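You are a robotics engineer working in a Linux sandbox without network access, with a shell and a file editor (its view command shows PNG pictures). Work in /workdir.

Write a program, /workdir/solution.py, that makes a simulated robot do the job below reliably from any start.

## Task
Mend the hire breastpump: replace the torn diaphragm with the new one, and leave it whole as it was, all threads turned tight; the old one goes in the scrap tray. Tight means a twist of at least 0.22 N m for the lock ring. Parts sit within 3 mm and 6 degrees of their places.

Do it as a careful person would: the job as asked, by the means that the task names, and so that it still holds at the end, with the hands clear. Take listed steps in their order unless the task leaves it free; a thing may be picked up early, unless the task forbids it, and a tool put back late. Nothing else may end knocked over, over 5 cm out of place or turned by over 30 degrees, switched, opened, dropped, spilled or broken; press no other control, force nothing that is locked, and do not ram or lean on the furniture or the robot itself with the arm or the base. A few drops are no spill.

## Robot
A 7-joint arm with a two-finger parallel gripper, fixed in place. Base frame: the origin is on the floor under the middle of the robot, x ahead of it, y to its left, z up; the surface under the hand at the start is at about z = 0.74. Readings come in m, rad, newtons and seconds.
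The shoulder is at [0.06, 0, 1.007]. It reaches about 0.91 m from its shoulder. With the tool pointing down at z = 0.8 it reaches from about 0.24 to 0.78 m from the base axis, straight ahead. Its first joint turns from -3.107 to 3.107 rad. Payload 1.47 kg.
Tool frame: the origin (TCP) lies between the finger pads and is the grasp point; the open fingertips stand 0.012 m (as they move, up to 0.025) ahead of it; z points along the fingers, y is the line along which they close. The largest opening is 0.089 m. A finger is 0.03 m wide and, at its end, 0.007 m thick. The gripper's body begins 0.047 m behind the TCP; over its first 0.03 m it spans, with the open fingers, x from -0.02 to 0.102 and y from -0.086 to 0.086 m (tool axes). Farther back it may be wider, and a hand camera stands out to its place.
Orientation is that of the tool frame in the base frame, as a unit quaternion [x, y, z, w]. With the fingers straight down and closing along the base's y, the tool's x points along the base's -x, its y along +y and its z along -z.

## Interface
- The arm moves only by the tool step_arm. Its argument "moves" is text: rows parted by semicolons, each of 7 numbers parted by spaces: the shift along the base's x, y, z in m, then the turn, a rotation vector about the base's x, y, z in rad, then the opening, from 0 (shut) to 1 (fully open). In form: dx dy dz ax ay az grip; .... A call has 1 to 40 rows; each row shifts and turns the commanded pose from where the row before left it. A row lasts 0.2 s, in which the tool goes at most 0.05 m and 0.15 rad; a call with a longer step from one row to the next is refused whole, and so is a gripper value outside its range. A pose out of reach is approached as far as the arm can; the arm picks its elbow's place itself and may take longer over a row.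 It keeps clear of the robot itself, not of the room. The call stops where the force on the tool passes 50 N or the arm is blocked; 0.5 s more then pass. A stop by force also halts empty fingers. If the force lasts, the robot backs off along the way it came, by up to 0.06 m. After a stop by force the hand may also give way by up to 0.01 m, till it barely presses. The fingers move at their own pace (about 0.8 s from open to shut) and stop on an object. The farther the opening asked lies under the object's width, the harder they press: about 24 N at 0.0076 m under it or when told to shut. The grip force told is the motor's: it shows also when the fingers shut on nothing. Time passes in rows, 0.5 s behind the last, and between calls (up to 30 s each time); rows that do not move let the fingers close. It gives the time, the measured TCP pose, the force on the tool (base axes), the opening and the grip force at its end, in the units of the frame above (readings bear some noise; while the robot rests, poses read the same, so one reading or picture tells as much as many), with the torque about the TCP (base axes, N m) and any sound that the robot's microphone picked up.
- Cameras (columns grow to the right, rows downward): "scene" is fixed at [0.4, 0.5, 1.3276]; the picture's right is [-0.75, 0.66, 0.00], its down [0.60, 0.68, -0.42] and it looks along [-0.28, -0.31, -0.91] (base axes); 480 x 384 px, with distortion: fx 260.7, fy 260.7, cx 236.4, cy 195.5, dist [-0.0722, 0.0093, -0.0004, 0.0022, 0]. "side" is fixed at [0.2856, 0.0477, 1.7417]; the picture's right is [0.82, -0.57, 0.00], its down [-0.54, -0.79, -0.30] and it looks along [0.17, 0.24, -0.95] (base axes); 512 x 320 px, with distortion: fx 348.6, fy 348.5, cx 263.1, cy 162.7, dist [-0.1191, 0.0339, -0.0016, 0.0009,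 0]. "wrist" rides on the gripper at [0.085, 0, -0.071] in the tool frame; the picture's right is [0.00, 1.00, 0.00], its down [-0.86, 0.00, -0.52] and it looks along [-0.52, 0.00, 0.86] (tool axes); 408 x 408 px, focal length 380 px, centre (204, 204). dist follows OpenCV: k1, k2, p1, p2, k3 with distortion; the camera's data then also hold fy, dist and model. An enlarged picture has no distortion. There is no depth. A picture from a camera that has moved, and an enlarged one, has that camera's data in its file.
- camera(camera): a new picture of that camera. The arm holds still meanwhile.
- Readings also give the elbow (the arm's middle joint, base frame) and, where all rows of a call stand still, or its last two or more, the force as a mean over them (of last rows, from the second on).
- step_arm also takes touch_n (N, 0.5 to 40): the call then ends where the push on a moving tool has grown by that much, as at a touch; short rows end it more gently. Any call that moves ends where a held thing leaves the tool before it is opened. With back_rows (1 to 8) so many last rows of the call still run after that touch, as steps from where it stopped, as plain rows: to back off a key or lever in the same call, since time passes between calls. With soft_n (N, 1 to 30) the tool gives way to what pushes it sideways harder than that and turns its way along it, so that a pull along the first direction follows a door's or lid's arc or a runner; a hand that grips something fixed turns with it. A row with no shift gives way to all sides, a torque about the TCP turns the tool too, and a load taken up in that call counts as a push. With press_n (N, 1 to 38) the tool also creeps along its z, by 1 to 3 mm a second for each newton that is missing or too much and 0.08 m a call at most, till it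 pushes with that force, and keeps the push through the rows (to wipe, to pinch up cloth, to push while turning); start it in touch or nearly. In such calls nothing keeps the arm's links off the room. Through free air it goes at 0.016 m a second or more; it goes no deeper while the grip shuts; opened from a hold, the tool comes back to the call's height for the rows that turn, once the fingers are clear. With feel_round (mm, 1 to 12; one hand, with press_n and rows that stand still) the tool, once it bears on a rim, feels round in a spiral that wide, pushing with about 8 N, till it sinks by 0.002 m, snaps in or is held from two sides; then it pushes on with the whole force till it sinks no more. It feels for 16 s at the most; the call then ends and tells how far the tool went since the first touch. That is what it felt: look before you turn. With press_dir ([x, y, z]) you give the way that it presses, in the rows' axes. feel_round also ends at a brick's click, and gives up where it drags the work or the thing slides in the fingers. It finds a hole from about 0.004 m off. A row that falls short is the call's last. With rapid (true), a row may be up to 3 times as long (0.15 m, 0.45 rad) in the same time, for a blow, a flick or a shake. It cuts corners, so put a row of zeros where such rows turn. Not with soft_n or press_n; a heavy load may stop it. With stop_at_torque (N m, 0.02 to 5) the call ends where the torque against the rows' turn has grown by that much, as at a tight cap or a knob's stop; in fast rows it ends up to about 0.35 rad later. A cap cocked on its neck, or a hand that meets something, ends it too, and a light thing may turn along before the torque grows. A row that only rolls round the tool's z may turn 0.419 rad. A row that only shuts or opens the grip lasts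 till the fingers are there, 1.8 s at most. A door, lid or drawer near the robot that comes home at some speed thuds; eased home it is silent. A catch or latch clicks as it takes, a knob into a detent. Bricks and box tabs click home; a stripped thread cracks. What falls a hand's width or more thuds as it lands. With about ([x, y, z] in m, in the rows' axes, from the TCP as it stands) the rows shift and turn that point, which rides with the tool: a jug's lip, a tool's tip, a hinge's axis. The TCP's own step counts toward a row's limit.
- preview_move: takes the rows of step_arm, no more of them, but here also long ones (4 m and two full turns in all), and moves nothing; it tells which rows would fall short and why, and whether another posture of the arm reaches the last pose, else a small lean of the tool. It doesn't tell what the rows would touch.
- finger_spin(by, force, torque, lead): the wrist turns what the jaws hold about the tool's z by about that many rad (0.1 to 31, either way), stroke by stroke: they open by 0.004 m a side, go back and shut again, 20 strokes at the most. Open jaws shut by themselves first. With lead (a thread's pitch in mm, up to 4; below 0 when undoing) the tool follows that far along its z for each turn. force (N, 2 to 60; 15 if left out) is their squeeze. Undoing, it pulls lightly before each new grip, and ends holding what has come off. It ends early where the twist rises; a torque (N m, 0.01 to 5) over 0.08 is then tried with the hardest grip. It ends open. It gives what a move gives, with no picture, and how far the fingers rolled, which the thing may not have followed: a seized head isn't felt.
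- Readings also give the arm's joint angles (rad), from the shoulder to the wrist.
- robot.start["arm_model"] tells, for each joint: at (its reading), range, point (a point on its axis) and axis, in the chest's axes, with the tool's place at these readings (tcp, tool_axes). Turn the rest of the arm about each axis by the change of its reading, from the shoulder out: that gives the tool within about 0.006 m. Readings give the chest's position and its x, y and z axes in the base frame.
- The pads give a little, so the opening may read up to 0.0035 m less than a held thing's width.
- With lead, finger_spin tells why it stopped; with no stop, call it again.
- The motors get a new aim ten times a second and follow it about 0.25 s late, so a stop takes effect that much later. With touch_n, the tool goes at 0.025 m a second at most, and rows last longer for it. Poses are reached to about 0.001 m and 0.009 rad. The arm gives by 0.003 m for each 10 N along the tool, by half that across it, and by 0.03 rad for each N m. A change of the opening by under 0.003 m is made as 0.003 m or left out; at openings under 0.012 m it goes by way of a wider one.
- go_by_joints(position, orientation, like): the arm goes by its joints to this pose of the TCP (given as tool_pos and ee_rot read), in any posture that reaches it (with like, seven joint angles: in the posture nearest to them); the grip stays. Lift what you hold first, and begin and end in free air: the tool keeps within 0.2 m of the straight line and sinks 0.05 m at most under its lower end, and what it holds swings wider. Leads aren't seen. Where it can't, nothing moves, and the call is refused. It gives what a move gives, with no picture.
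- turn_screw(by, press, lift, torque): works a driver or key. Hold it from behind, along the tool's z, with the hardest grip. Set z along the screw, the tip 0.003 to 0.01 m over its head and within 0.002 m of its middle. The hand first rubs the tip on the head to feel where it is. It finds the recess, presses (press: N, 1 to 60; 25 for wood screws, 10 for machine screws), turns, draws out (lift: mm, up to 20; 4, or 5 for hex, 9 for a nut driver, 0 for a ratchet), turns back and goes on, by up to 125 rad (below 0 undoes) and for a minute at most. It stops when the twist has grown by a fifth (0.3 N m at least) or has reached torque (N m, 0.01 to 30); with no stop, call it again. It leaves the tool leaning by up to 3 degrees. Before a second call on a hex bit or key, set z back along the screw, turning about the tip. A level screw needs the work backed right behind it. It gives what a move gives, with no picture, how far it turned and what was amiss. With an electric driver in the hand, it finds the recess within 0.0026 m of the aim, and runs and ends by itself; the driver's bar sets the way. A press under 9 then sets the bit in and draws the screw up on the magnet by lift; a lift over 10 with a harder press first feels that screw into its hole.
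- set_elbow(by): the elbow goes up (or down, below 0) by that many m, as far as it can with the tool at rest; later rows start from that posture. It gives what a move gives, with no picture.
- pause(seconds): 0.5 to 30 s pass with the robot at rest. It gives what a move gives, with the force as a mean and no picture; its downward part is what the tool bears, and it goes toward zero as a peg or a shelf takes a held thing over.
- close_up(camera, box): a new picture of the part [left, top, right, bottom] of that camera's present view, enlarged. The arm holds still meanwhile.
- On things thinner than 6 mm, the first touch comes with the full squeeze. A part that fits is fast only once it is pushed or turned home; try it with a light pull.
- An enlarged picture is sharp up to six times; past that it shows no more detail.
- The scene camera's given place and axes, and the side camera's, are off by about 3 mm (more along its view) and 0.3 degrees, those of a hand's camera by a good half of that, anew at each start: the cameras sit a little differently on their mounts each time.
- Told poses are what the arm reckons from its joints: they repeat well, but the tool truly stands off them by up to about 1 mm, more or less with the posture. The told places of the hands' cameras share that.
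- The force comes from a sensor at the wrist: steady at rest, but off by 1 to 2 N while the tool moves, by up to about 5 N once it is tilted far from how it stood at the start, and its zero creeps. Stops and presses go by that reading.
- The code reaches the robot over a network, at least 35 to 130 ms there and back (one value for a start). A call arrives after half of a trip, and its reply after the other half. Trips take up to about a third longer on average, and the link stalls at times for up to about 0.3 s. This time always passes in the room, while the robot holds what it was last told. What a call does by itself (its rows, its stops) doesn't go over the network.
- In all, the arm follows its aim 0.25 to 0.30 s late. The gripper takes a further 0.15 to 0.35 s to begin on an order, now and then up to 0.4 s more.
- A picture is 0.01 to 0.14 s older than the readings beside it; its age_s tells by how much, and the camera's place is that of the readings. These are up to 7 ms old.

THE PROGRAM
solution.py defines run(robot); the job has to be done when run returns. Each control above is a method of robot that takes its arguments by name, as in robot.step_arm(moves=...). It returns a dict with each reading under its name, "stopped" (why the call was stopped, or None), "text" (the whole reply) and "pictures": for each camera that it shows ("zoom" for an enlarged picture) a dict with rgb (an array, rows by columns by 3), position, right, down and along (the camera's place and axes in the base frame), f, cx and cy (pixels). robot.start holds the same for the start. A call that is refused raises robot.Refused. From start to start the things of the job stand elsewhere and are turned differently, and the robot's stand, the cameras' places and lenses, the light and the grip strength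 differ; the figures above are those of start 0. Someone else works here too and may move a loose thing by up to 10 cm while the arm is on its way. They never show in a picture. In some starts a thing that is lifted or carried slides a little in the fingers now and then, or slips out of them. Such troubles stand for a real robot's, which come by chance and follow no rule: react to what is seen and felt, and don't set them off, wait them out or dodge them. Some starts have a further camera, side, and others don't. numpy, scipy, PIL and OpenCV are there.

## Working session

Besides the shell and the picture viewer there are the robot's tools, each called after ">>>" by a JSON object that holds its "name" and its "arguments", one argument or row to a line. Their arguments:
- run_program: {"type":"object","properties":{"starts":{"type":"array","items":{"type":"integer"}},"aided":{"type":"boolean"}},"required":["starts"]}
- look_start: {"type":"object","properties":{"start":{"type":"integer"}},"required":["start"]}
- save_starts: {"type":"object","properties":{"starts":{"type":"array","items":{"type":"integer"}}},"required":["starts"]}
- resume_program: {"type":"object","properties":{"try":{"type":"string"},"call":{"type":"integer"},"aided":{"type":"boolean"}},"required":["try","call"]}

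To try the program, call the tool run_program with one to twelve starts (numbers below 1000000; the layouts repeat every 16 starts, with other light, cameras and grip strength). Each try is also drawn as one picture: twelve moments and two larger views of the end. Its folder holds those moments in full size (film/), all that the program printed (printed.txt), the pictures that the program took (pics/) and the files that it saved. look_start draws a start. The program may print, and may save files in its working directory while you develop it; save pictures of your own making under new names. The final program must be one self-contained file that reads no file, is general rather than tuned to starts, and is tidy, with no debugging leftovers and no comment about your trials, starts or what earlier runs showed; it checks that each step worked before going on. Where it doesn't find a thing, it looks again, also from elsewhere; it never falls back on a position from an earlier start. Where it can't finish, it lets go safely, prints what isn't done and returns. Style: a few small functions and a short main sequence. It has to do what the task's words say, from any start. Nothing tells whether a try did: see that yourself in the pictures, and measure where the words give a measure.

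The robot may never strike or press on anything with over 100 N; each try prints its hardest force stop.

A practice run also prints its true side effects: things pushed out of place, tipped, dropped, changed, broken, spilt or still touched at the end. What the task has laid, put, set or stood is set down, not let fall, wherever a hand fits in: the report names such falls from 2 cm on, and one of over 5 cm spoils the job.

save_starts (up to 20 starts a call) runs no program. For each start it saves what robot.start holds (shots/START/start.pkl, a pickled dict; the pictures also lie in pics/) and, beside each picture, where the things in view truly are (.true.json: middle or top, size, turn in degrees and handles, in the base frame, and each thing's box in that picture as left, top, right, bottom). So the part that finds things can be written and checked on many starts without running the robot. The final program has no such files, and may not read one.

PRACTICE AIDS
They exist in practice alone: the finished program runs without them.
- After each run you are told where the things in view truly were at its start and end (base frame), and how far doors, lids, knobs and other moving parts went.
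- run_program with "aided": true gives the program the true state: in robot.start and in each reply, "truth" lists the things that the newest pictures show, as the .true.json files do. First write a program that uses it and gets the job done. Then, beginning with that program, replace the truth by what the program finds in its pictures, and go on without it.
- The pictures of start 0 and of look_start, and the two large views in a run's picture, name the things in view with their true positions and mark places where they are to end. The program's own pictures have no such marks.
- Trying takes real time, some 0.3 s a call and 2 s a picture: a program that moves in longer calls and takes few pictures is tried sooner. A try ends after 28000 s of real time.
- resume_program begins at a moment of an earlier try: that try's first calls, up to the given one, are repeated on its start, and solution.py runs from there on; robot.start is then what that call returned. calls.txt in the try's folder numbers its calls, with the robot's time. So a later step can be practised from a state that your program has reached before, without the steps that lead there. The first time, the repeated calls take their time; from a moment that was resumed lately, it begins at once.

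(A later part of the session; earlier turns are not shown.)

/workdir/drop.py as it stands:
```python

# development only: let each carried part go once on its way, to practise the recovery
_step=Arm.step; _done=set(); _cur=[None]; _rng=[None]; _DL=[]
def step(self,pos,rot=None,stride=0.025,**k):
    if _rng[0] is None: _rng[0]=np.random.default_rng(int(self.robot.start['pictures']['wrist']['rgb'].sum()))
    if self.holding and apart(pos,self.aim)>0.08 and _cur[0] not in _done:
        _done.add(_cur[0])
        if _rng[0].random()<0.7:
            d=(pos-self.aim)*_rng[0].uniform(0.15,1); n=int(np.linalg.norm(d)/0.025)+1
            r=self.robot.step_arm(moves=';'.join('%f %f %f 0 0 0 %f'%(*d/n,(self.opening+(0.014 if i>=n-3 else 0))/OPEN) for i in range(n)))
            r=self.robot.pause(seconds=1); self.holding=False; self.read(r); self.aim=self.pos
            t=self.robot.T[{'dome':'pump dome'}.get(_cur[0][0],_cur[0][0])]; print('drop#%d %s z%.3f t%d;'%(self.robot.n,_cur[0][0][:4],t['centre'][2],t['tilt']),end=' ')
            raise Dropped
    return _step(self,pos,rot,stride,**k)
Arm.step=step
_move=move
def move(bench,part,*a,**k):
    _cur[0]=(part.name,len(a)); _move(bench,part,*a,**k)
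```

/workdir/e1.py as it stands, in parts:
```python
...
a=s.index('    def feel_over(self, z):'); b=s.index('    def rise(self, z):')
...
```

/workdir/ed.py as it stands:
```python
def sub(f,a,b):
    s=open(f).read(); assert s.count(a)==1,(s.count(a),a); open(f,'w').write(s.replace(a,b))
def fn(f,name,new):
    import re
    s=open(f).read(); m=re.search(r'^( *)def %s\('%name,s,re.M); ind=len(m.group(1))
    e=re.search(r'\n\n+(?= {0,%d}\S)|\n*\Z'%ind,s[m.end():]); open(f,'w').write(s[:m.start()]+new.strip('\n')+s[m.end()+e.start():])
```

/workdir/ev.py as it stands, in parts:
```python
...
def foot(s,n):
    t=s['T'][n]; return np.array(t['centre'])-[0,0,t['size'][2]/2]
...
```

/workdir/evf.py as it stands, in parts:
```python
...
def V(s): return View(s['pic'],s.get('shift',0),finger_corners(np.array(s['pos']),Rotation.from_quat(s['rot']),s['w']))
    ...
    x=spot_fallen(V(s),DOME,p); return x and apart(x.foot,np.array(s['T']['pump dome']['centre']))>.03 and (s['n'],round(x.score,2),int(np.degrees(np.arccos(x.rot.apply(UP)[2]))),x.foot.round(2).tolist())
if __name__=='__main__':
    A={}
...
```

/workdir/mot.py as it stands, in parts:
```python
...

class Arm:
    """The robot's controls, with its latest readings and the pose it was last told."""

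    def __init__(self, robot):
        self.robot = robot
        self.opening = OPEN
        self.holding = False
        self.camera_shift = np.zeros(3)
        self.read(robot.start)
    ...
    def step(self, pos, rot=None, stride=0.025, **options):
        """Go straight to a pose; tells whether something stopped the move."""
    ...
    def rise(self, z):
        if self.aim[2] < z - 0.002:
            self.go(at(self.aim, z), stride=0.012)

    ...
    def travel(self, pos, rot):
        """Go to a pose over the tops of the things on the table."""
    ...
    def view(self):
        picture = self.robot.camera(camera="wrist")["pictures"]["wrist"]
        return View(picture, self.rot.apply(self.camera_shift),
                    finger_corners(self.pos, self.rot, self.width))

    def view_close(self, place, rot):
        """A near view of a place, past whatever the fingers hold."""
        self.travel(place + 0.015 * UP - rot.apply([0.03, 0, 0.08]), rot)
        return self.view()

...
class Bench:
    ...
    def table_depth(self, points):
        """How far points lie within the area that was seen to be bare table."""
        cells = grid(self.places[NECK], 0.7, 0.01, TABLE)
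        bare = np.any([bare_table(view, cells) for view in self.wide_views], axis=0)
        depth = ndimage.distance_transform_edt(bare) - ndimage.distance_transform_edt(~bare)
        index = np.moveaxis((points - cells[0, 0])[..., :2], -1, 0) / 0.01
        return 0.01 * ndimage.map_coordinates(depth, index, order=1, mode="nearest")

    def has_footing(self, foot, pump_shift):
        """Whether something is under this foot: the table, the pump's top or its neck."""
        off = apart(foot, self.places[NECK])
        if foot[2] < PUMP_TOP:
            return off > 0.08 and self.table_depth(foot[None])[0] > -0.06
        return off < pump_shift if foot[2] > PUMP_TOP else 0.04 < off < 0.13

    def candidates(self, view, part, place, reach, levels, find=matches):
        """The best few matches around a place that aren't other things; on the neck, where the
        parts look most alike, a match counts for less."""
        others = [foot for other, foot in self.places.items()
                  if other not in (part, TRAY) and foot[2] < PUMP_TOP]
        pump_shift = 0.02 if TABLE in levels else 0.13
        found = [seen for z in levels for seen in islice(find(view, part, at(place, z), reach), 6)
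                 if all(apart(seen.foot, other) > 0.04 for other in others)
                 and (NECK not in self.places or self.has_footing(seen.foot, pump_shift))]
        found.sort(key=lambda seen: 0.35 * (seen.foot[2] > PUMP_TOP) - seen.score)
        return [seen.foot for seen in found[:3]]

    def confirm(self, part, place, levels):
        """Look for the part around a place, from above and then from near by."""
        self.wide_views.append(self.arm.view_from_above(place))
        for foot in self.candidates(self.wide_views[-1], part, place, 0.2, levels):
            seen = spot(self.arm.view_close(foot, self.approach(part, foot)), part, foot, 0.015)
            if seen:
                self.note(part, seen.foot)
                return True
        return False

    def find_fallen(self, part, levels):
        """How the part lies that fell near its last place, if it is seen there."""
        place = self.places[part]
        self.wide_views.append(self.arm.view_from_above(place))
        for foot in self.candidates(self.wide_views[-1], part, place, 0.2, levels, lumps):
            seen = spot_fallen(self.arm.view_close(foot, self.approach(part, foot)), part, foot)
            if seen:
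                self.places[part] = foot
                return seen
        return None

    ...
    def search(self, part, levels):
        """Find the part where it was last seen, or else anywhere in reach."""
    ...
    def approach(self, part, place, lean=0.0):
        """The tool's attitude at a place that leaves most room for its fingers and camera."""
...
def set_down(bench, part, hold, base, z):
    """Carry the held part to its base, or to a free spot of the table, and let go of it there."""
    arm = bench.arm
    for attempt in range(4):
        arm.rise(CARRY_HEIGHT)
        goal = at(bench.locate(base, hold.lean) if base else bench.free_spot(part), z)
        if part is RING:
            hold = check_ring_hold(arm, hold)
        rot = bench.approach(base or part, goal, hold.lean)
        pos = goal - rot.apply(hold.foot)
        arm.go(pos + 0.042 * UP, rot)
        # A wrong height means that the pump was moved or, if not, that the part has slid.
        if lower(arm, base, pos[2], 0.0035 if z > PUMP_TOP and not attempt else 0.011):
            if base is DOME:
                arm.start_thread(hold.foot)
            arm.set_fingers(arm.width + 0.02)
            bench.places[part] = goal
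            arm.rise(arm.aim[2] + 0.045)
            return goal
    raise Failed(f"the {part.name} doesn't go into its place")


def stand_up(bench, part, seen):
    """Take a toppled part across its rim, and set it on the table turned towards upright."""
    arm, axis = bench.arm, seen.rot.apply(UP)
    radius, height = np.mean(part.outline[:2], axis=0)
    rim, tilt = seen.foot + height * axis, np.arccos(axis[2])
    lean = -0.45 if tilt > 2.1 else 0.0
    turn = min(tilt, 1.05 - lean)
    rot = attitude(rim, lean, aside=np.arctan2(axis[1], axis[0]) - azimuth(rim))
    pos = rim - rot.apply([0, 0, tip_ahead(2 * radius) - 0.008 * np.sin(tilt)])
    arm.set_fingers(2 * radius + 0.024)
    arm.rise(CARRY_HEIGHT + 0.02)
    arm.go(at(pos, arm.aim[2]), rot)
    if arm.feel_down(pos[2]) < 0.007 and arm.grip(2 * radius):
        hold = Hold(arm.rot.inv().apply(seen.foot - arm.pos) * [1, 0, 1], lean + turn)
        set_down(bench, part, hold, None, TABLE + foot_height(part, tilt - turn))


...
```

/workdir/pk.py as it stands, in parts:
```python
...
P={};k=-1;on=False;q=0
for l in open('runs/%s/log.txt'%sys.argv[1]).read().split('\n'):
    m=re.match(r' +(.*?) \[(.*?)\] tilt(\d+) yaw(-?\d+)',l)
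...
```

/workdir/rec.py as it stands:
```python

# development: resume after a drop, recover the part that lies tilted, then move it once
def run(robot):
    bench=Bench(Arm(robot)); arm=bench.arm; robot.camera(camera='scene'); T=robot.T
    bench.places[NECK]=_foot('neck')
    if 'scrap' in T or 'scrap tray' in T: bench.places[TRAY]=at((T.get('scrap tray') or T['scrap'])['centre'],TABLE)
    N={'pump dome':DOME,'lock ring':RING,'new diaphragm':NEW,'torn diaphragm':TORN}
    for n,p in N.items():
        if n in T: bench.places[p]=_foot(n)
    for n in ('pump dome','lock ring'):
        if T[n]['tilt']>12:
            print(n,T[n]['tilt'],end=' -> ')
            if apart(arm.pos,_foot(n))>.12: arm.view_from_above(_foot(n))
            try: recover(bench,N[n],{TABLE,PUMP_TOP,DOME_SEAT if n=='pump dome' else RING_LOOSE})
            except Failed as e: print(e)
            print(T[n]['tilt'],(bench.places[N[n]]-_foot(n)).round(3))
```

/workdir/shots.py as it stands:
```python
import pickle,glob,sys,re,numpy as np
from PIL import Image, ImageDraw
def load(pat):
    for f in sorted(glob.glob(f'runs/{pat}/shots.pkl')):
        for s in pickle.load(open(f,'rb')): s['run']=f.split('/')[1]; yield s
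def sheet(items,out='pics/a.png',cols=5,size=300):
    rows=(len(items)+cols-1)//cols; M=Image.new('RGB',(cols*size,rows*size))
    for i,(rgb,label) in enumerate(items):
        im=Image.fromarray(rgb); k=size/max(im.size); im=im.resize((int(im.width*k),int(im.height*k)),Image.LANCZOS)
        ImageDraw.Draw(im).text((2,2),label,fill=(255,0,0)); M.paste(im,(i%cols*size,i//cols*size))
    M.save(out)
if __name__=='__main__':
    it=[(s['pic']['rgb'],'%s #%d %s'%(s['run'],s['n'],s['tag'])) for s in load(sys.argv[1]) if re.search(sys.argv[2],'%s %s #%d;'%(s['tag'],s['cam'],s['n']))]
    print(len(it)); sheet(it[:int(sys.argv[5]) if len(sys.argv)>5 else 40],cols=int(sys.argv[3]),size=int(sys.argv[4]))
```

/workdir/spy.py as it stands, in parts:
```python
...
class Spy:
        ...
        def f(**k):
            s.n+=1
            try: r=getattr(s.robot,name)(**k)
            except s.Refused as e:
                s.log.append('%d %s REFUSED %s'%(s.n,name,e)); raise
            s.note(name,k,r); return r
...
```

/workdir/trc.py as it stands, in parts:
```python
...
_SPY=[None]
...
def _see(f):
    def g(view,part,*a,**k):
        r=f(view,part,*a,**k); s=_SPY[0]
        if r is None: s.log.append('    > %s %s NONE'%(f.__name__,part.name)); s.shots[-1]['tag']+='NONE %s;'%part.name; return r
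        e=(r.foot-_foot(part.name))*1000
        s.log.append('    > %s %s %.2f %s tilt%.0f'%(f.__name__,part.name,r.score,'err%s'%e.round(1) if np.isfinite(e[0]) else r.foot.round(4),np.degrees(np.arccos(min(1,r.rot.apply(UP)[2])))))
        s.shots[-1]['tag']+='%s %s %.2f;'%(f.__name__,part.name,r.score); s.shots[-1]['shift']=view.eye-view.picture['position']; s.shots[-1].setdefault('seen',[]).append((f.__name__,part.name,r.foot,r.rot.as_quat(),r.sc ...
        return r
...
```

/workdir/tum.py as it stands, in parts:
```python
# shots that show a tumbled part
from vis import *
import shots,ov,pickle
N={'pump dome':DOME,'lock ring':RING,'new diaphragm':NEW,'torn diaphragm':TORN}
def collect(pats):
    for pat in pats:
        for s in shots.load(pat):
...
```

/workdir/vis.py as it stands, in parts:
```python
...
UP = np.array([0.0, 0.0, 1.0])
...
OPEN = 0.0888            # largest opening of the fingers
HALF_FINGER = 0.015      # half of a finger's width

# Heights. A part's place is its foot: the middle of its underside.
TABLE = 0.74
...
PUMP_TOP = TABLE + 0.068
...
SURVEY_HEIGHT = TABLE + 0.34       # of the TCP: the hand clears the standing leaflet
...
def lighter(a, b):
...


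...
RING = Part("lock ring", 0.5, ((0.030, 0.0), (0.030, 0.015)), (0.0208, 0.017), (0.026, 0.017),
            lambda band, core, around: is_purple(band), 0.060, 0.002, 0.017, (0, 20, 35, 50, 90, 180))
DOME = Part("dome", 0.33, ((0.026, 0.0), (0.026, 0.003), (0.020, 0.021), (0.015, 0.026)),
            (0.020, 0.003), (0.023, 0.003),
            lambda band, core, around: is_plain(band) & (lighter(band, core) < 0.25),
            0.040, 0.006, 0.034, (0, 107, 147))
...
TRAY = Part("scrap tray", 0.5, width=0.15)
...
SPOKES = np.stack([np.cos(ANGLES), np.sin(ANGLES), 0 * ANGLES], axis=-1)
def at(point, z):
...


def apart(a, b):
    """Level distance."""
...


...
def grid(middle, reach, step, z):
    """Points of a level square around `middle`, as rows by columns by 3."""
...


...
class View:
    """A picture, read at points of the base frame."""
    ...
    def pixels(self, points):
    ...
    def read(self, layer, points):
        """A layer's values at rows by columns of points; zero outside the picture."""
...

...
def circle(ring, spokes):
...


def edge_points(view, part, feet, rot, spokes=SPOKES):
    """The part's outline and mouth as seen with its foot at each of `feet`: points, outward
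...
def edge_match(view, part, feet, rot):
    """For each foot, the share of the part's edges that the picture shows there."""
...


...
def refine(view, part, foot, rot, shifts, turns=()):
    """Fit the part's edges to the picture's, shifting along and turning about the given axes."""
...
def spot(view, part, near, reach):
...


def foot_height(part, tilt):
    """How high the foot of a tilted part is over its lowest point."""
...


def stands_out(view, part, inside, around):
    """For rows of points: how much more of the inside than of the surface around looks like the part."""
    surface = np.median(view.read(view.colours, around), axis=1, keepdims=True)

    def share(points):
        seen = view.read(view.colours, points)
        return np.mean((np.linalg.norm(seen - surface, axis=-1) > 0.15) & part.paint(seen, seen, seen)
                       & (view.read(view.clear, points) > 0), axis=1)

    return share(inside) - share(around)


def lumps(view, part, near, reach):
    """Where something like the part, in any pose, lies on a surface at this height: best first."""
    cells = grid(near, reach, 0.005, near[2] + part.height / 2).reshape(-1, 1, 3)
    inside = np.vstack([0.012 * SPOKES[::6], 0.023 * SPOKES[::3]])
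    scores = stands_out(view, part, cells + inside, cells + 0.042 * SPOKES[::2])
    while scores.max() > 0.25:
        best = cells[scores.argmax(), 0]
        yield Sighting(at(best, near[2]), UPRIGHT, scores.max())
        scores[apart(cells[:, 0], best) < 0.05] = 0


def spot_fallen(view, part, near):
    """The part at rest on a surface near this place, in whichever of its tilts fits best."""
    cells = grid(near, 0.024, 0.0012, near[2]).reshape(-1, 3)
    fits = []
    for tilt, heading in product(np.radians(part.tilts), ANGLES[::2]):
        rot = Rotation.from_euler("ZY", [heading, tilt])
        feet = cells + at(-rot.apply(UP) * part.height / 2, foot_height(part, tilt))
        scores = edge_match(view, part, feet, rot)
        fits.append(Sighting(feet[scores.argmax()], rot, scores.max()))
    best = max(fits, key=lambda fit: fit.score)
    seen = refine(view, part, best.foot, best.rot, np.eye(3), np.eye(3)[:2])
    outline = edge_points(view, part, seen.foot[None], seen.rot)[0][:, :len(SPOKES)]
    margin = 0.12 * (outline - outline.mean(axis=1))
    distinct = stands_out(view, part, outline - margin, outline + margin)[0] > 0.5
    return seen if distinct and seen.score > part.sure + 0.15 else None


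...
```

```bash
cd /workdir; ./lf 075_start18 | grep '>\|##\|ring \[' | cut -c1-80 | tail -n +12 | head -22; cat > t6.py <<'EOF'
import vis,shots,tum
from vis import *
from evf import V
it=[]
for s,n,t,c,d in tum.collect(['07[45]*']):
    if d<.3 and t['tilt']==90 and s['w']>.07:
        v=V(s); o=vis.stands_out; R=[]
        vis.stands_out=lambda *a:(R.append(o(*a)[0]),[1])[1]
        x=spot_fallen(v,RING._replace(sure=0),at(t['centre'],TABLE)); vis.stands_out=o
        im=s['pic']['rgb'].copy()
        for p in v.pixels(edge_points(v,RING,x.foot[None],x.rot)[0][0]): cv2.circle(im,tuple(p.round().astype(int)),1,(0,255,0),-1)
        it.append((im,'%s#%d %.2f out%.2f t%d'%(s['run'],s['n'],x.score,R[0],np.degrees(np.arccos(x.rot.apply(UP)[2])))))
shots.sheet(it[:5],cols=5,size=280)
EOF
python3 t6.py
```

```text
## lower 
  lock ring [.36,.441,.77] tilt94 yaw68 rel[ 1.7  .2 23.1]
  lock ring [.357,.434,.77] tilt90 yaw78 rel[ .6  7.3 20.8]
    > spot_fallen lock ring .69 err[ 8.4  1.7 10.7] tilt90
## stand_up lock ring
  lock ring [.357,.438,.77] tilt90 yaw78 rel[ 1.9 -.1 14. ]
## set_down lock ring
  lock ring [.357,.438,.893] tilt90 yaw78 rel[ 1.5 -.3 13.9]
  lock ring [.26,.315,.893] tilt90 yaw19 rel[ 1.2 -.1 14.4]
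  lock ring [.26,.315,.819] tilt90 yaw19 rel[ 1.2  .4 15. ]
    > spot_held lock ring .43 err[ 3.  -8.4  8.4] tilt87
  lock ring [.259,.342,.802] tilt150 yaw-172 rel[ 2.2 -.2 14.8]
## lower 
  lock ring [.259,.342,.761] tilt155 yaw-174 rel[ 1.9 -.1 15. ]
  lock ring [.256,.342,.748] tilt180 yaw-177 rel[-10.9   .4  19.1]
    > spot_fallen lock ring .91 err[ .7 -.1 17.7] tilt179
## stand_up lock ring
## set_down lock ring
  lock ring [.256,.341,.888] tilt180 yaw-177 rel[ .3  .1 20.9]
  lock ring [.26,.317,.813] tilt150 yaw26 rel[ 2.  -.1 22.2]
    > spot_held lock ring .28 err[ 1.3 -7.6  9.8] tilt93
  lock ring [.262,.342,.816] tilt90 yaw-98 rel[ 3.4 -.1 22.1]
```

View /workdir/pics/a.png

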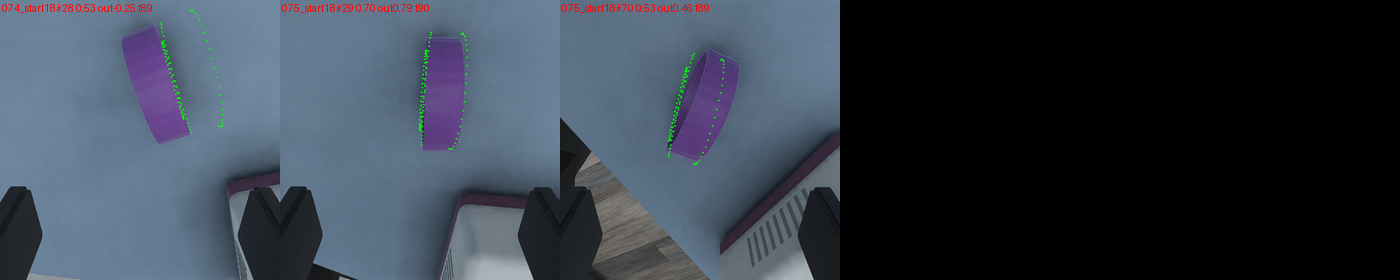

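```bash
cd /workdir && python3 - <<'EOF'
from ed import *
sub('vis.py','def spot_fallen(view, part, near):','def spot_fallen(views, part, near):')
sub('vis.py','        scores = edge_match(view, part, feet, rot)\n        fits','        scores = sum(edge_match(view, part, feet, rot) for view in views)\n        fits')
sub('vis.py','''    seen = refine(view, part, best.foot''','''    view = max(views, key=lambda view: abs((view.eye - best.foot) @ best.rot.apply(UP)))
    seen = refine(view, part, best.foot''')
sub('vis.py','while scores.max() > 0.25:','while scores.max() > 0.3:')
sub('mot.py','''            seen = spot_fallen(self.arm.view_close(foot, self.approach(part, foot)), part, foot)
''','''            sides = Rotation.from_rotvec([-0.8 * UP, 0.8 * UP]) * self.approach(part, foot)
            seen = spot_fallen([self.arm.view_close(foot, rot) for rot in sides], part, foot)
''')
sub('trc.py',"r=f(view,part,*a,**k); s=_SPY[0]","r=f(view,part,*a,**k); s=_SPY[0]; view=view[-1] if isinstance(view,list) else view")
EOF
./mk rec.py
```

```text
(no output)
```

>>> {"name": "resume_program", "arguments": {
  "try": "054_start18",
  "call": 40,
  "aided": true
}}

```text
start 18: the program ran to its end; ended at 273 s after 63 calls; force stops 0; side effects: hp ring is still touched; picture: runs/077_start18/film.png
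truly, at the start (base frame, m): hire breastpump middle [0.438, 0.241, 0.782], turned -17.0 degrees; new diaphragm middle [0.186, 0.479, 0.754], turned -67.0 degrees; pump dome middle [0.442, 0.252, 0.843], turned -17.0 degrees; lock ring middle [0.442, 0.253, 0.824], turned -17.0 degrees; torn diaphragm middle [0.442, 0.252, 0.827], turned -17.0 degrees; scrap top [0.714, 0.205, 0.744], turned -45.0 degrees; scrap tray middle [0.714, 0.205, 0.754], turned -45.0 degrees
truly, at the end (base frame, m): hire breastpump middle [0.438, 0.241, 0.782], turned -17.0 degrees; new diaphragm middle [0.186, 0.479, 0.754], turned -67.0 degrees; pump dome middle [0.442, 0.253, 0.844], turned -17.0 degrees; lock ring middle [0.253, 0.341, 0.782], turned -177.0 degrees; torn diaphragm middle [0.442, 0.253, 0.828], turned -17.0 degrees; scrap top [0.714, 0.205, 0.744], turned -45.0 degrees
lock ring 180 -> the lock ring doesn't go into its place
1 [ 0.095  0.104 -0.034]
```

```bash
cd /workdir && ./lf 077_start18 | grep '>\|##\|ring \[\|touch_n' | cut -c1-100 | tail -n +14 | head -20
```

```text
21 {'touch_n': 4} t172 [.3431,.4449,.7809] F[-.1,-.1,.1] w.0597/28 STOP:stopped in row 19: touch
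  lock ring [.361,.441,.77] tilt94 yaw-92 rel[-.2  .1 21.3]
  lock ring [.36,.448,.77] tilt90 yaw-102 rel[-1.5 -6.7 19.1]
    > spot_fallen lock ring .84 err[-6.7  2.5 11.7] tilt89
## stand_up lock ring
36 {'touch_n': 4} t208 [.3603,.448,.7879] F[.0,.1,.2] w.0835/0
## set_down lock ring
  lock ring [.36,.447,.892] tilt90 yaw-103 rel[-.1  1.1 18.4]
  lock ring [.36,.448,.889] tilt90 yaw-102 rel[-.5  1.1 18.7]
  lock ring [.261,.313,.889] tilt90 yaw21 rel[-.5  .4 18.8]
  lock ring [.261,.313,.816] tilt90 yaw20 rel[-.9  .6 18.8]
    > spot_held lock ring .77 err[ 3.4 -8.2  9.4] tilt89
  lock ring [.249,.343,.802] tilt1 yaw-177 rel[-4.6  .2 15.7]
## lower 
45 {'touch_n': 4} t228 [.2345,.3456,.7932] F[.0,-.2,.4] w.0589/27 STOP:stopped in row 7: touch
  lock ring [.25,.343,.788] tilt1 yaw-177 rel[-5.   .4 15.8]
  lock ring [.25,.343,.903] tilt1 yaw-177 rel[-4.9 -.1 15.6]
  lock ring [.261,.308,.819] tilt90 yaw16 rel[-5.6 -.3 15.3]
    > spot_held lock ring .67 err[ 3.2 -6.8  9.8] tilt88
  lock ring [.253,.341,.805] tilt1 yaw-177 rel[-4.8  .4 15.2]
```

```bash
cd /workdir && python3 - <<'EOF'
from ed import *
sub('mot.py','        if part is RING:\n            hold = check','        if part is RING and hold.lean < MOST_LEAN:\n            hold = check')
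sub('mot.py','''    turn = min(tilt, 1.05 - lean)
''','''    last_lean = min(lean + tilt, MOST_LEAN)
''')
sub('mot.py','''* [1, 0, 1], lean + turn)''','''* [1, 0, 1], last_lean)''')
sub('mot.py','''foot_height(part, tilt - turn))''','''foot_height(part, tilt + lean - last_lean))''')
sub('vis.py','''HALF_FINGER = 0.015      # half of a finger's width
''','''HALF_FINGER = 0.015      # half of a finger's width
MOST_LEAN = 1.05         # of the fingers, if the wrist is to stay clear of the table
''')
EOF
./mk drop.py
```

```text
(no output)
```

>>> {"name": "run_program", "arguments": {
  "starts": [18,19,21,22,23,24],
  "aided": true
}}

```text
start 18: the program ran to its end; ended at 160 s after 79 calls; force stops 0; side effects: none; picture: runs/078_start18/film.png
truly, at the start (base frame, m): hire breastpump middle [0.438, 0.241, 0.782], turned -17.0 degrees; new diaphragm middle [0.186, 0.479, 0.754], turned -67.0 degrees; pump dome middle [0.442, 0.252, 0.843], turned -17.0 degrees; lock ring middle [0.442, 0.253, 0.824], turned -17.0 degrees; torn diaphragm middle [0.442, 0.252, 0.827], turned -17.0 degrees; scrap top [0.714, 0.205, 0.744], turned -45.0 degrees; scrap tray middle [0.714, 0.205, 0.754], turned -45.0 degrees
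truly, at the end (base frame, m): hire breastpump middle [0.438, 0.241, 0.782], turned -17.0 degrees; new diaphragm middle [0.186, 0.479, 0.754], turned -67.0 degrees; pump dome middle [0.44, 0.253, 0.844], turned -16.0 degrees; lock ring middle [0.427, 0.258, 0.839], turned 129.0 degrees; torn diaphragm middle [0.442, 0.253, 0.828], turned -17.0 degrees; scrap top [0.714, 0.205, 0.744], turned -45.0 degrees; scrap tray middle [0.714, 0.205, 0.754], turned -45.0 degrees; leaflet middle [0.677, 0.529, 0.873], turned -47.0 degrees
drop#39 lock z0.839 t52; Stopped: the fingers get no hold of the lock ring. Not done: take off the lock ring, take off the dome, scrap the torn diaphragm, seat the new diaphragm, put the dome back, screw the lock ring tight

start 19: the program ran to its end; ended at 280 s after 145 calls; force stops 0; side effects: breast pump leaflet is still touched; picture: runs/078_start19/film.png
truly, at the start (base frame, m): hire breastpump middle [0.345, 0.097, 0.782], turned -80.0 degrees; new diaphragm middle [0.532, 0.05, 0.754], turned -98.0 degrees; pump dome middle [0.357, 0.099, 0.843], turned -80.0 degrees; lock ring middle [0.357, 0.099, 0.824], turned -80.0 degrees; torn diaphragm middle [0.357, 0.099, 0.827], turned -80.0 degrees; scrap top [0.55, -0.31, 0.744], turned -90.0 degrees; scrap tray middle [0.55, -0.31, 0.754], turned -90.0 degrees; leaflet middle [0.687, -0.005, 0.873], turned -89.0 degrees
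truly, at the end (base frame, m): hire breastpump middle [0.346, 0.096, 0.782], turned -80.0 degrees; new diaphragm middle [0.532, 0.05, 0.754], turned -98.0 degrees; pump dome middle [0.309, 0.259, 0.761], turned -85.0 degrees; lock ring middle [0.446, -0.09, 0.748], turned 67.0 degrees; torn diaphragm middle [0.358, 0.099, 0.828], turned -104.0 degrees; scrap top [0.55, -0.31, 0.744], turned -90.0 degrees; leaflet middle [0.724, -0.008, 0.873], turned -95.0 degrees
drop#69 dome z0.761 t107; Stopped: stopped in row 1: the arm was blocked (hand on something outside); the commanded pose is now the measured one. Not done: take off the dome, scrap the torn diaphragm, seat the new diaphragm, put the dome back, screw the lock ring tight

start 21: the program ran to its end; ended at 258 s after 109 calls; force stops 0; side effects: none; picture: runs/078_start21/film.png
truly, at the start (base frame, m): hire breastpump middle [0.505, 0.099, 0.782], turned -134.0 degrees; new diaphragm middle [0.819, 0.355, 0.754], turned 142.0 degrees; pump dome middle [0.514, 0.09, 0.843], turned -134.0 degrees; lock ring middle [0.514, 0.09, 0.824], turned -134.0 degrees; torn diaphragm middle [0.514, 0.09, 0.827], turned -134.0 degrees; scrap top [0.65, -0.26, 0.744], turned -90.0 degrees; scrap tray middle [0.65, -0.26, 0.754], turned -90.0 degrees
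truly, at the end (base frame, m): hire breastpump middle [0.505, 0.099, 0.782], turned -134.0 degrees; new diaphragm middle [0.819, 0.355, 0.754], turned 142.0 degrees; pump dome middle [0.514, 0.09, 0.844], turned -134.0 degrees; lock ring middle [0.516, 0.298, 0.77], turned 55.0 degrees; torn diaphragm middle [0.514, 0.09, 0.828], turned -134.0 degrees; scrap top [0.65, -0.26, 0.744], turned -90.0 degrees
drop#40 lock z0.816 t180; Stopped: the lock ring is nowhere to be seen. Not done: take off the lock ring, take off the dome, scrap the torn diaphragm, seat the new diaphragm, put the dome back, screw the lock ring tight

start 22: the program ran to its end; ended at 207 s after 96 calls; force stops 0; side effects: none; picture: runs/078_start22/film.png
truly, at the start (base frame, m): hire breastpump middle [0.412, 0.397, 0.782], turned -19.0 degrees; new diaphragm middle [0.287, 0.692, 0.754], turned -91.0 degrees; pump dome middle [0.416, 0.409, 0.843], turned -19.0 degrees; lock ring middle [0.416, 0.409, 0.824], turned -19.0 degrees; torn diaphragm middle [0.416, 0.409, 0.827], turned -19.0 degrees; scrap top [0.679, 0.311, 0.744], turned -45.0 degrees; scrap tray middle [0.679, 0.311, 0.754], turned -45.0 degrees
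truly, at the end (base frame, m): hire breastpump middle [0.412, 0.397, 0.782], turned -19.0 degrees; new diaphragm middle [0.287, 0.692, 0.754], turned -91.0 degrees; pump dome middle [0.416, 0.409, 0.844], turned -19.0 degrees; lock ring middle [0.402, 0.413, 0.839], turned 130.0 degrees; torn diaphragm middle [0.416, 0.409, 0.828], turned -19.0 degrees; scrap top [0.679, 0.311, 0.744], turned -45.0 degrees
drop#38 lock z0.839 t50; Stopped: the lock ring is nowhere to be seen. Not done: take off the lock ring, take off the dome, scrap the torn diaphragm, seat the new diaphragm, put the dome back, screw the lock ring tight

start 23: the program ran to its end; ended at 260 s after 112 calls; force stops 0; side effects: none; picture: runs/078_start23/film.png
truly, at the start (base frame, m): hire breastpump middle [0.44, 0.005, 0.782], turned -33.0 degrees; new diaphragm middle [0.729, 0.263, 0.754], turned -160.0 degrees; pump dome middle [0.446, 0.015, 0.843], turned -33.0 degrees; lock ring middle [0.446, 0.015, 0.824], turned -33.0 degrees; torn diaphragm middle [0.446, 0.015, 0.827], turned -33.0 degrees; scrap top [0.55, -0.36, 0.744], turned -90.0 degrees; scrap tray middle [0.55, -0.36, 0.754], turned -90.0 degrees; leaflet middle [0.769, -0.142, 0.873], turned -102.0 degrees
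truly, at the end (base frame, m): hire breastpump middle [0.44, 0.005, 0.782], turned -33.0 degrees; new diaphragm middle [0.729, 0.263, 0.754], turned -160.0 degrees; pump dome middle [0.446, 0.015, 0.844], turned -33.0 degrees; lock ring middle [0.452, 0.223, 0.77], turned -128.0 degrees; torn diaphragm middle [0.446, 0.015, 0.828], turned -33.0 degrees; scrap top [0.55, -0.36, 0.744], turned -90.0 degrees
drop#39 lock z0.748 t180; Stopped: the lock ring is nowhere to be seen. Not done: take off the lock ring, take off the dome, scrap the torn diaphragm, seat the new diaphragm, put the dome back, screw the lock ring tight

start 24: the program ran to its end; ended at 202 s after 104 calls; force stops 0; side effects: none; picture: runs/078_start24/film.png
truly, at the start (base frame, m): hire breastpump middle [0.476, 0.207, 0.782], turned -54.0 degrees; new diaphragm middle [0.278, 0.381, 0.754], turned 11.0 degrees; pump dome middle [0.486, 0.214, 0.843], turned -54.0 degrees; lock ring middle [0.486, 0.214, 0.824], turned -54.0 degrees; torn diaphragm middle [0.486, 0.214, 0.827], turned -54.0 degrees; scrap top [0.714, 0.134, 0.744], turned -45.0 degrees; scrap tray middle [0.714, 0.134, 0.754], turned -45.0 degrees; leaflet middle [0.744, 0.394, 0.873], turned -40.0 degrees
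truly, at the end (base frame, m): hire breastpump middle [0.476, 0.207, 0.782], turned -54.0 degrees; new diaphragm middle [0.278, 0.381, 0.754], turned 11.0 degrees; pump dome middle [0.486, 0.213, 0.844], turned -54.0 degrees; lock ring middle [0.489, 0.199, 0.84], turned 112.0 degrees; torn diaphragm middle [0.486, 0.214, 0.828], turned -54.0 degrees; scrap top [0.714, 0.134, 0.744], turned -45.0 degrees
drop#39 lock z0.840 t49; Stopped: the lock ring is nowhere to be seen. Not done: take off the lock ring, take off the dome, scrap the torn diaphragm, seat the new diaphragm, put the dome back, screw the lock ring tight
```

```bash
cd /workdir; for s in 18 21 22 23 24; do echo "== $s"; ./lf 078_start$s | sed -n '/## recover/,$p' | grep '>\|##' | grep -v 'set_down\|lower\|held' | cut -c1-70 | head -5; done; echo == 19; ./lf 078_start19 | sed -n '/## recover/,$p' | grep '>\|##\|dome \[\|STOP\|leaflet' | cut -c1-90 | head -24; ./lf 078_start19 | grep -B3 -m1 'leaflet \[.[67][^8]' | cut -c1-120
```

```text
== 18
## recover lock ring
    > spot_fallen lock ring NONE
    > spot lock ring .52 err[13.7 -3.4 -8.5] tilt0
## grasp lock ring
    > spot lock ring .54 err[11.6 -6.3 -8.5] tilt0
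== 21
## recover lock ring
    > spot_fallen lock ring .90 err[-1.  -.6 16.4] tilt178
## stand_up lock ring
    > spot_fallen lock ring NONE
## let_go 
== 22
## recover lock ring
    > spot_fallen lock ring NONE
    > spot lock ring NONE
    > spot lock ring NONE
    > spot lock ring NONE
== 23
## recover lock ring
    > spot_fallen lock ring .93 err[-1.1 -1.1 16.2] tilt179
## stand_up lock ring
    > spot_fallen lock ring NONE
## let_go 
== 24
## recover lock ring
    > spot_fallen lock ring NONE
    > spot lock ring .51 err[-.2 11.8 -9.5] tilt0
## grasp lock ring
    > spot lock ring NONE
== 19
## recover dome
    > spot_fallen dome NONE
    > spot_fallen dome NONE
    > spot_fallen dome NONE
    > spot dome .39 err[ -5.5 -10.5  -4. ] tilt0
## grasp dome
    > spot dome .37 err[ 1.  -1.5 -4. ] tilt0
    > spot dome .37 err[ -3.  -20.7  -4. ] tilt0
    > spot dome NONE
    > spot dome .36 err[ -5.6 -10.4  -4. ] tilt0
    > spot dome .33 err[ .4 -1.6 -4. ] tilt0
    > spot dome .37 err[-5.4 -6.2 -4. ] tilt0
    > spot dome NONE
    > spot dome .34 err[ -3.6 -13.4  -4. ] tilt0
    > spot dome NONE
    > spot dome NONE
    > spot dome NONE
  leaflet [.72,-.007,.873] tilt0 yaw-95
143  t277 [.7169,.1306,.9246] F[-1.1,.1,4.6]T[.07,-.18,-.11] w.0660/0 STOP:stopped in row 
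  leaflet [.722,-.007,.873] tilt0 yaw-95
## let_go 
  leaflet [.724,-.008,.873] tilt0 yaw-95
138  t270 [.1795,.1819,1.08] F[.0,.4,-.6] w.0645/0
139 go_by_joints t273 [.7191,.2143,1.0796] F[.4,-.6,-.3] w.0645/0
141  t275 [.7139,.1331,.9246] F[-.7,3.3,17.3]T[.06,-.94,.2] w.0660/1
  leaflet [.72,-.007,.873] tilt0 yaw-95
```

```bash
cd /workdir
cat > t6.py <<'EOF'
import vis,shots,tum,sys
from vis import *
from evf import V
from multiprocessing import Pool
def one(a):
    p,s=a; P=RING if 'ring' in s['tag'] else DOME; vs=[V(dict(p,shift=s.get('shift',0))),V(s)]
    near=np.array(s['pos'])+Rotation.from_quat(s['rot']).apply([.03,0,.08])-.015*UP
    o=vis.stands_out; R=[]; vis.stands_out=lambda *a:(R.append((o(*a)[0],a[0])),[1])[1]
    x=spot_fallen(vs,P._replace(sure=-1),near); vis.stands_out=o; v=R[0][1]
    im=v.picture['rgb'].copy(); t=s['T']['lock ring' if P is RING else 'pump dome']
    for q in v.pixels(edge_points(v,P,x.foot[None],x.rot)[0][0]): cv2.circle(im,tuple(q.round().astype(int)),1,(0,255,0),-1)
    return im[:280,64:344],'%s#%d %.2f out%.2f t%d/%d e%.0f'%(s['run'][9:],s['n'],x.score,R[0][0],np.degrees(np.arccos(x.rot.apply(UP)[2])),t['tilt'],1000*np.linalg.norm(x.foot+x.rot.apply(UP)*P.height/2-t['centre']))
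if __name__=='__main__':
    import re
    S=list(shots.load(sys.argv[1])); A=[]
    for p,s in zip(S,S[1:]):
        if re.search(r'\n%d camera[^\n]*(\n        .*)*\n    > spot_fallen'%s['n'],open('runs/%s/log.txt'%s['run']).read()): A.append((p,s))
    it=Pool(4).map(one,A); shots.sheet(it,cols=5,size=200); print(' | '.join(l for _,l in it))
EOF
python3 t6.py '078*' >/dev/null
```

```text
(no output)
```

View /workdir/pics/a.png

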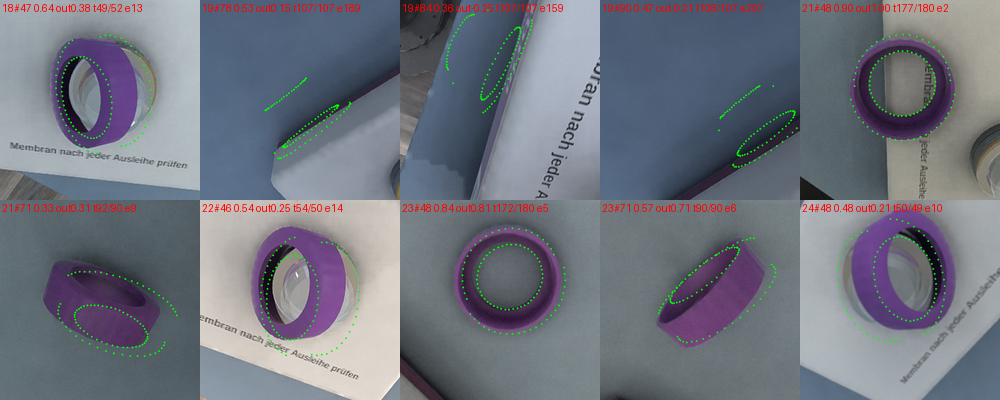

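```bash
cd /workdir && python3 - <<'EOF'
from ed import *
sub('vis.py','''    cells = grid(near, 0.024, 0.0012, near[2]).reshape(-1, 3)
''','''    cells = grid(near, 0.03, 0.002, near[2]).reshape(-1, 3)
    coarse = [View(view.picture, view.eye - view.picture["position"], zoom=0.4) for view in views]
''')
sub('vis.py','feet, rot) for view in views)','feet, rot) for view in coarse)')
sub('vis.py','''    best = max(fits, key=lambda fit: fit.score)
    view = max(views, key=lambda view: abs((view.eye - best.foot) @ best.rot.apply(UP)))
    seen = refine(view, part, best.foot, best.rot, np.eye(3), np.eye(3)[:2])
''','''    fits = sorted(fits, key=lambda fit: -fit.score)[:6]
    for view in views * 2:
        fits = [refine(view, part, fit.foot, fit.rot, view.axes[:2], np.eye(3)[:2]) for fit in fits]
    seen = max(fits, key=lambda fit: fit.score + edge_match(views[0], part, fit.foot[None], fit.rot))
''')
sub('vis.py','distinct = stands_out(view, part,','distinct = stands_out(views[-1], part,')
sub('vis.py','return share(inside) - share(around)','return share(inside) - 2 * share(around)')
sub('vis.py','outline + margin)[0] > 0.5','outline + margin)[0] > 0.3')
sub('t6.py',"V(dict(p,shift=s.get('shift',0)))","V(dict(p,shift=(Rotation.from_quat(p['rot'])*Rotation.from_quat(s['rot']).inv()).apply(s['shift'])))")
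sub('t6.py',"    for p,s in zip(S,S[1:]):\n","""    cs={}
    for p,s in zip(S,S[1:]):
        R=Rotation.from_quat(s['rot'])
        if 'shift' in s: cs[s['run']]=R.inv().apply(s['shift'])
        s['shift']=R.apply(cs.get(s['run'],np.zeros(3)))
""")
EOF
python3 t6.py '07[78]*'; cat > t7.py <<'EOF'
import tum
from evf import *
A={}
for a in tum.collect(['05[456]*','069*','07*']):
    if tum.N[a[1]].tilts and a[4]>.3: A.setdefault((a[0]['run'],a[1],a[2]['tilt']//20),a)
print(' | '.join(Pool(4).map(one,list(A.values()))))
EOF
python3 t7.py
```

```text
18#9 0.91 out1.00 t177/180 e2 | 18#32 0.42 out1.00 t91/90 e1 | 18#47 0.53 out-0.10 t26/52 e12 | 19#78 0.66 out-0.31 t107/107 e194 | 19#84 0.62 out-0.02 t107/107 e167 | 19#90 0.48 out-0.44 t108/107 e167 | 21#48 0.93 out0.92 t177/180 e2 | 21#71 0.53 out0.21 t90/90 e3 | 22#46 0.76 out0.71 t44/50 e7 | 23#48 0.92 out1.00 t178/180 e1 | 23#71 0.60 out0.69 t87/90 e4 | 24#48 0.47 out0.21 t53/49 e11
18#44 r180:k0 0.54 e3 | 18#161 r172:k0 0.67 e3 | 19#74 d107:k0 0.62 e7 | 21#47 r50:k0 0.71 e10 | 22#43 r49:k0 0.75 e4 | 24#45 r35:k0 0.62 e4 | 109#162 d147:k2 0.42 e9 | 109#162 r180:k0 0.67 e3 | 110#140 d107:k2 0.67 e4 | 110#5 d107:k1 0.71 e9 | 21#5 r50:k0 0.75 e8 | 18#5 r180:k0 0.54 e3 | 21#5 r50:k0 0.75 e8 | 18#5 r180:k0 0.54 e4 | 18#26 r90:k0 0.50 e12 | 18#5 r180:k0 0.54 e3 | 18#27 r90:k0 0.50 e12 | 19#5 d107:k0 0.75 e4 | 18#5 r180:k0 0.54 e4 | 18#28 r90:k0 0.50 e12 | 18#43 r52:k0 0.83 e8 | 19#73 d107:MISS | 21#44 r180:k0 0.62 e3 | 21#67 r90:k0 0.50 e12 | 22#42 r50:k0 0.79 e8 | 23#43 r180:k0 0.67 e3 | 23#67 r90:k0 0.50 e11 | 24#43 r49:k0 0.71 e11
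```

```bash
cd /workdir && python3 - <<'EOF'
from ed import *
sub('vis.py','''    cells = grid(near, 0.03, 0.002, near[2]).reshape(-1, 3)
''','''    heights = np.arange(near[2], min(near[2], PUMP_TOP) - 0.001, -0.006)  # it may hang from the neck
    cells = np.reshape([grid(near, 0.026, 0.002, z) for z in heights], (-1, 3))
''')
sub('vis.py','''    distinct = stands_out(views[-1], part, outline - margin, outline + margin)[0] > 0.3
    return seen if distinct and seen.score > part.sure + 0.15 else None
''','''    distinct = np.mean([stands_out(view, part, outline - margin, outline + margin) for view in views])
    return seen if distinct > 0.2 and seen.score > 0.8 * part.sure else None
''')
s=open('vis.py').read()
a=s.index('    outline = edge_points(view, part, seen.foot[None], seen.rot)[0]'); b=s.index('    return seen if distinct')
s=s[:a]+'''    outline = edge_points(views[-1], part, seen.foot[None], seen.rot)[0][:, :len(SPOKES)]
    margin = 0.15 * (outline - outline.mean(axis=1))
    distinct = stands_out(views[-1], part, outline - margin, outline + margin)[0]
'''+s[b:]
open('vis.py','w').write(s)
sub('mot.py','''            sides = Rotation''','''            if foot[2] > PUMP_TOP and part is not RING:
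                continue
            self.arm.descend_over(foot, self.approach(part, foot))
            sides = Rotation''')
sub('mot.py','''            if foot[2] > PUMP_TOP and part is not RING:
                continue
            self.arm.descend_over(foot, self.approach(part, foot))
            sides = Rotation.from_rotvec([-0.8 * UP, 0.8 * UP]) * self.approach(part, foot)
''','''            sides = Rotation.from_rotvec([-0.8 * UP, 0.8 * UP]) * self.approach(part, foot)
            if part is DOME and foot[2] > PUMP_TOP or not self.arm.gets_near(foot, sides[0]):
                continue
''')
sub('mot.py','''            seen = spot(self.arm.view_close(foot, self.approach(part, foot)), part, foot, 0.015)
''','''            rot = self.approach(part, foot)
            if not self.arm.gets_near(foot, rot):
                continue
            seen = spot(self.arm.view_close(foot, rot), part, foot, 0.015)
''')
sub('mot.py','''    def view_close(self, place, rot):
        """A near view of a place, past whatever the fingers hold."""
        self.travel(place + 0.015 * UP - rot.apply([0.03, 0, 0.08]), rot)
''','''    def gets_near(self, place, rot):
        """Feel the way down to a place not visited before; tells whether nothing stood in it."""
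        pos = viewpoint(place, rot)
        self.rise(SURVEY_HEIGHT - 0.04)
        self.step(at(pos, SURVEY_HEIGHT - 0.04), rot)
        return not self.step(pos, rot, stride=0.01, touch_n=5)

    def view_close(self, place, rot):
        """A near view of a place, past whatever the fingers hold."""
        self.travel(viewpoint(place, rot), rot)
''')
sub('mot.py','''class Arm:''','''def viewpoint(place, rot):
    """Where the tool is when its camera looks at a place from near by."""
    return place + 0.015 * UP - rot.apply([0.03, 0, 0.08])


class Arm:''')
sub('mot.py','''            return off > 0.08 and self.table_depth(foot[None])[0] > -0.06
''','''            in_tray = TRAY in self.places and apart(foot, self.places[TRAY]) < 0.06
            around = foot + (0.11 if part is TRAY or in_tray else 0.06) * SPOKES
            return off > 0.08 and np.mean(self.table_depth(around) > 0) > 0.4
''')
sub('mot.py','def has_footing(self, foot, pump_shift):','def has_footing(self, part, foot, pump_shift):')
sub('mot.py','self.has_footing(seen.foot, pump_shift)','self.has_footing(part, seen.foot, pump_shift)')
EOF
python3 t6.py '07[78]*'; python3 shots.py 078_start19 'wrist #73;' 1 300
```

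```text
18#9 0.91 out1.00 t177/180 e2 | 18#32 0.41 out1.00 t90/90 e1 | 18#47 0.93 out1.00 t51/52 e1 | 19#78 0.66 out-0.31 t107/107 e194 | 19#84 0.62 out-0.27 t107/107 e195 | 19#90 0.43 out-0.50 t108/107 e183 | 21#48 0.93 out0.92 t177/180 e2 | 21#71 0.57 out0.50 t90/90 e3 | 22#46 0.95 out1.00 t48/50 e2 | 23#48 0.92 out1.00 t178/180 e1 | 23#71 0.59 out0.71 t87/90 e4 | 24#48 0.91 out1.00 t49/49 e2
1
```

View /workdir/pics/a.png

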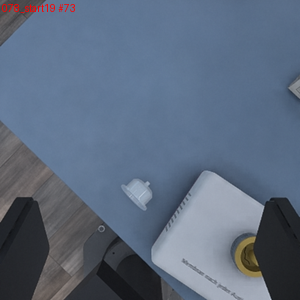

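```bash
cd /workdir && python3 - <<'EOF'
from ed import *
sub('vis.py','''        return np.mean((np.linalg.norm(seen - surface, axis=-1) > 0.15) & part.paint(seen, seen, seen)
                       & (view.read(view.clear, points) > 0), axis=1)
''','''        shade = np.minimum(lighter(seen, surface), 0)[..., None]
        differs = np.linalg.norm(seen - shade - surface, axis=-1) > 0.15
        return np.mean(differs & part.paint(seen, seen, seen) & view.read(view.clear, points), axis=1)
''')
sub('mot.py','''        self.rise(SURVEY_HEIGHT - 0.04)
        self.step(at(pos, SURVEY_HEIGHT - 0.04), rot)
''','''        clear = SURVEY_HEIGHT - 0.04
        if self.aim[2] < clear:
            self.step(at(self.aim, clear))
        self.step(at(pos, clear), rot)
''')
EOF
python3 t7.py | tr '|' '\n' | grep 'd1\|MISS\|k[1-9]' | tr '\n' '|'; ./mk drop.py
```

```text
 19#74 d107:k0 0.58 e14 | 109#162 d147:k1 0.42 e11 | 110#140 d107:k1 0.50 e8 | 110#5 d107:k1 0.50 e7 | 19#5 d107:k0 0.58 e7 | 19#73 d107:k0 0.62 e12 |
```

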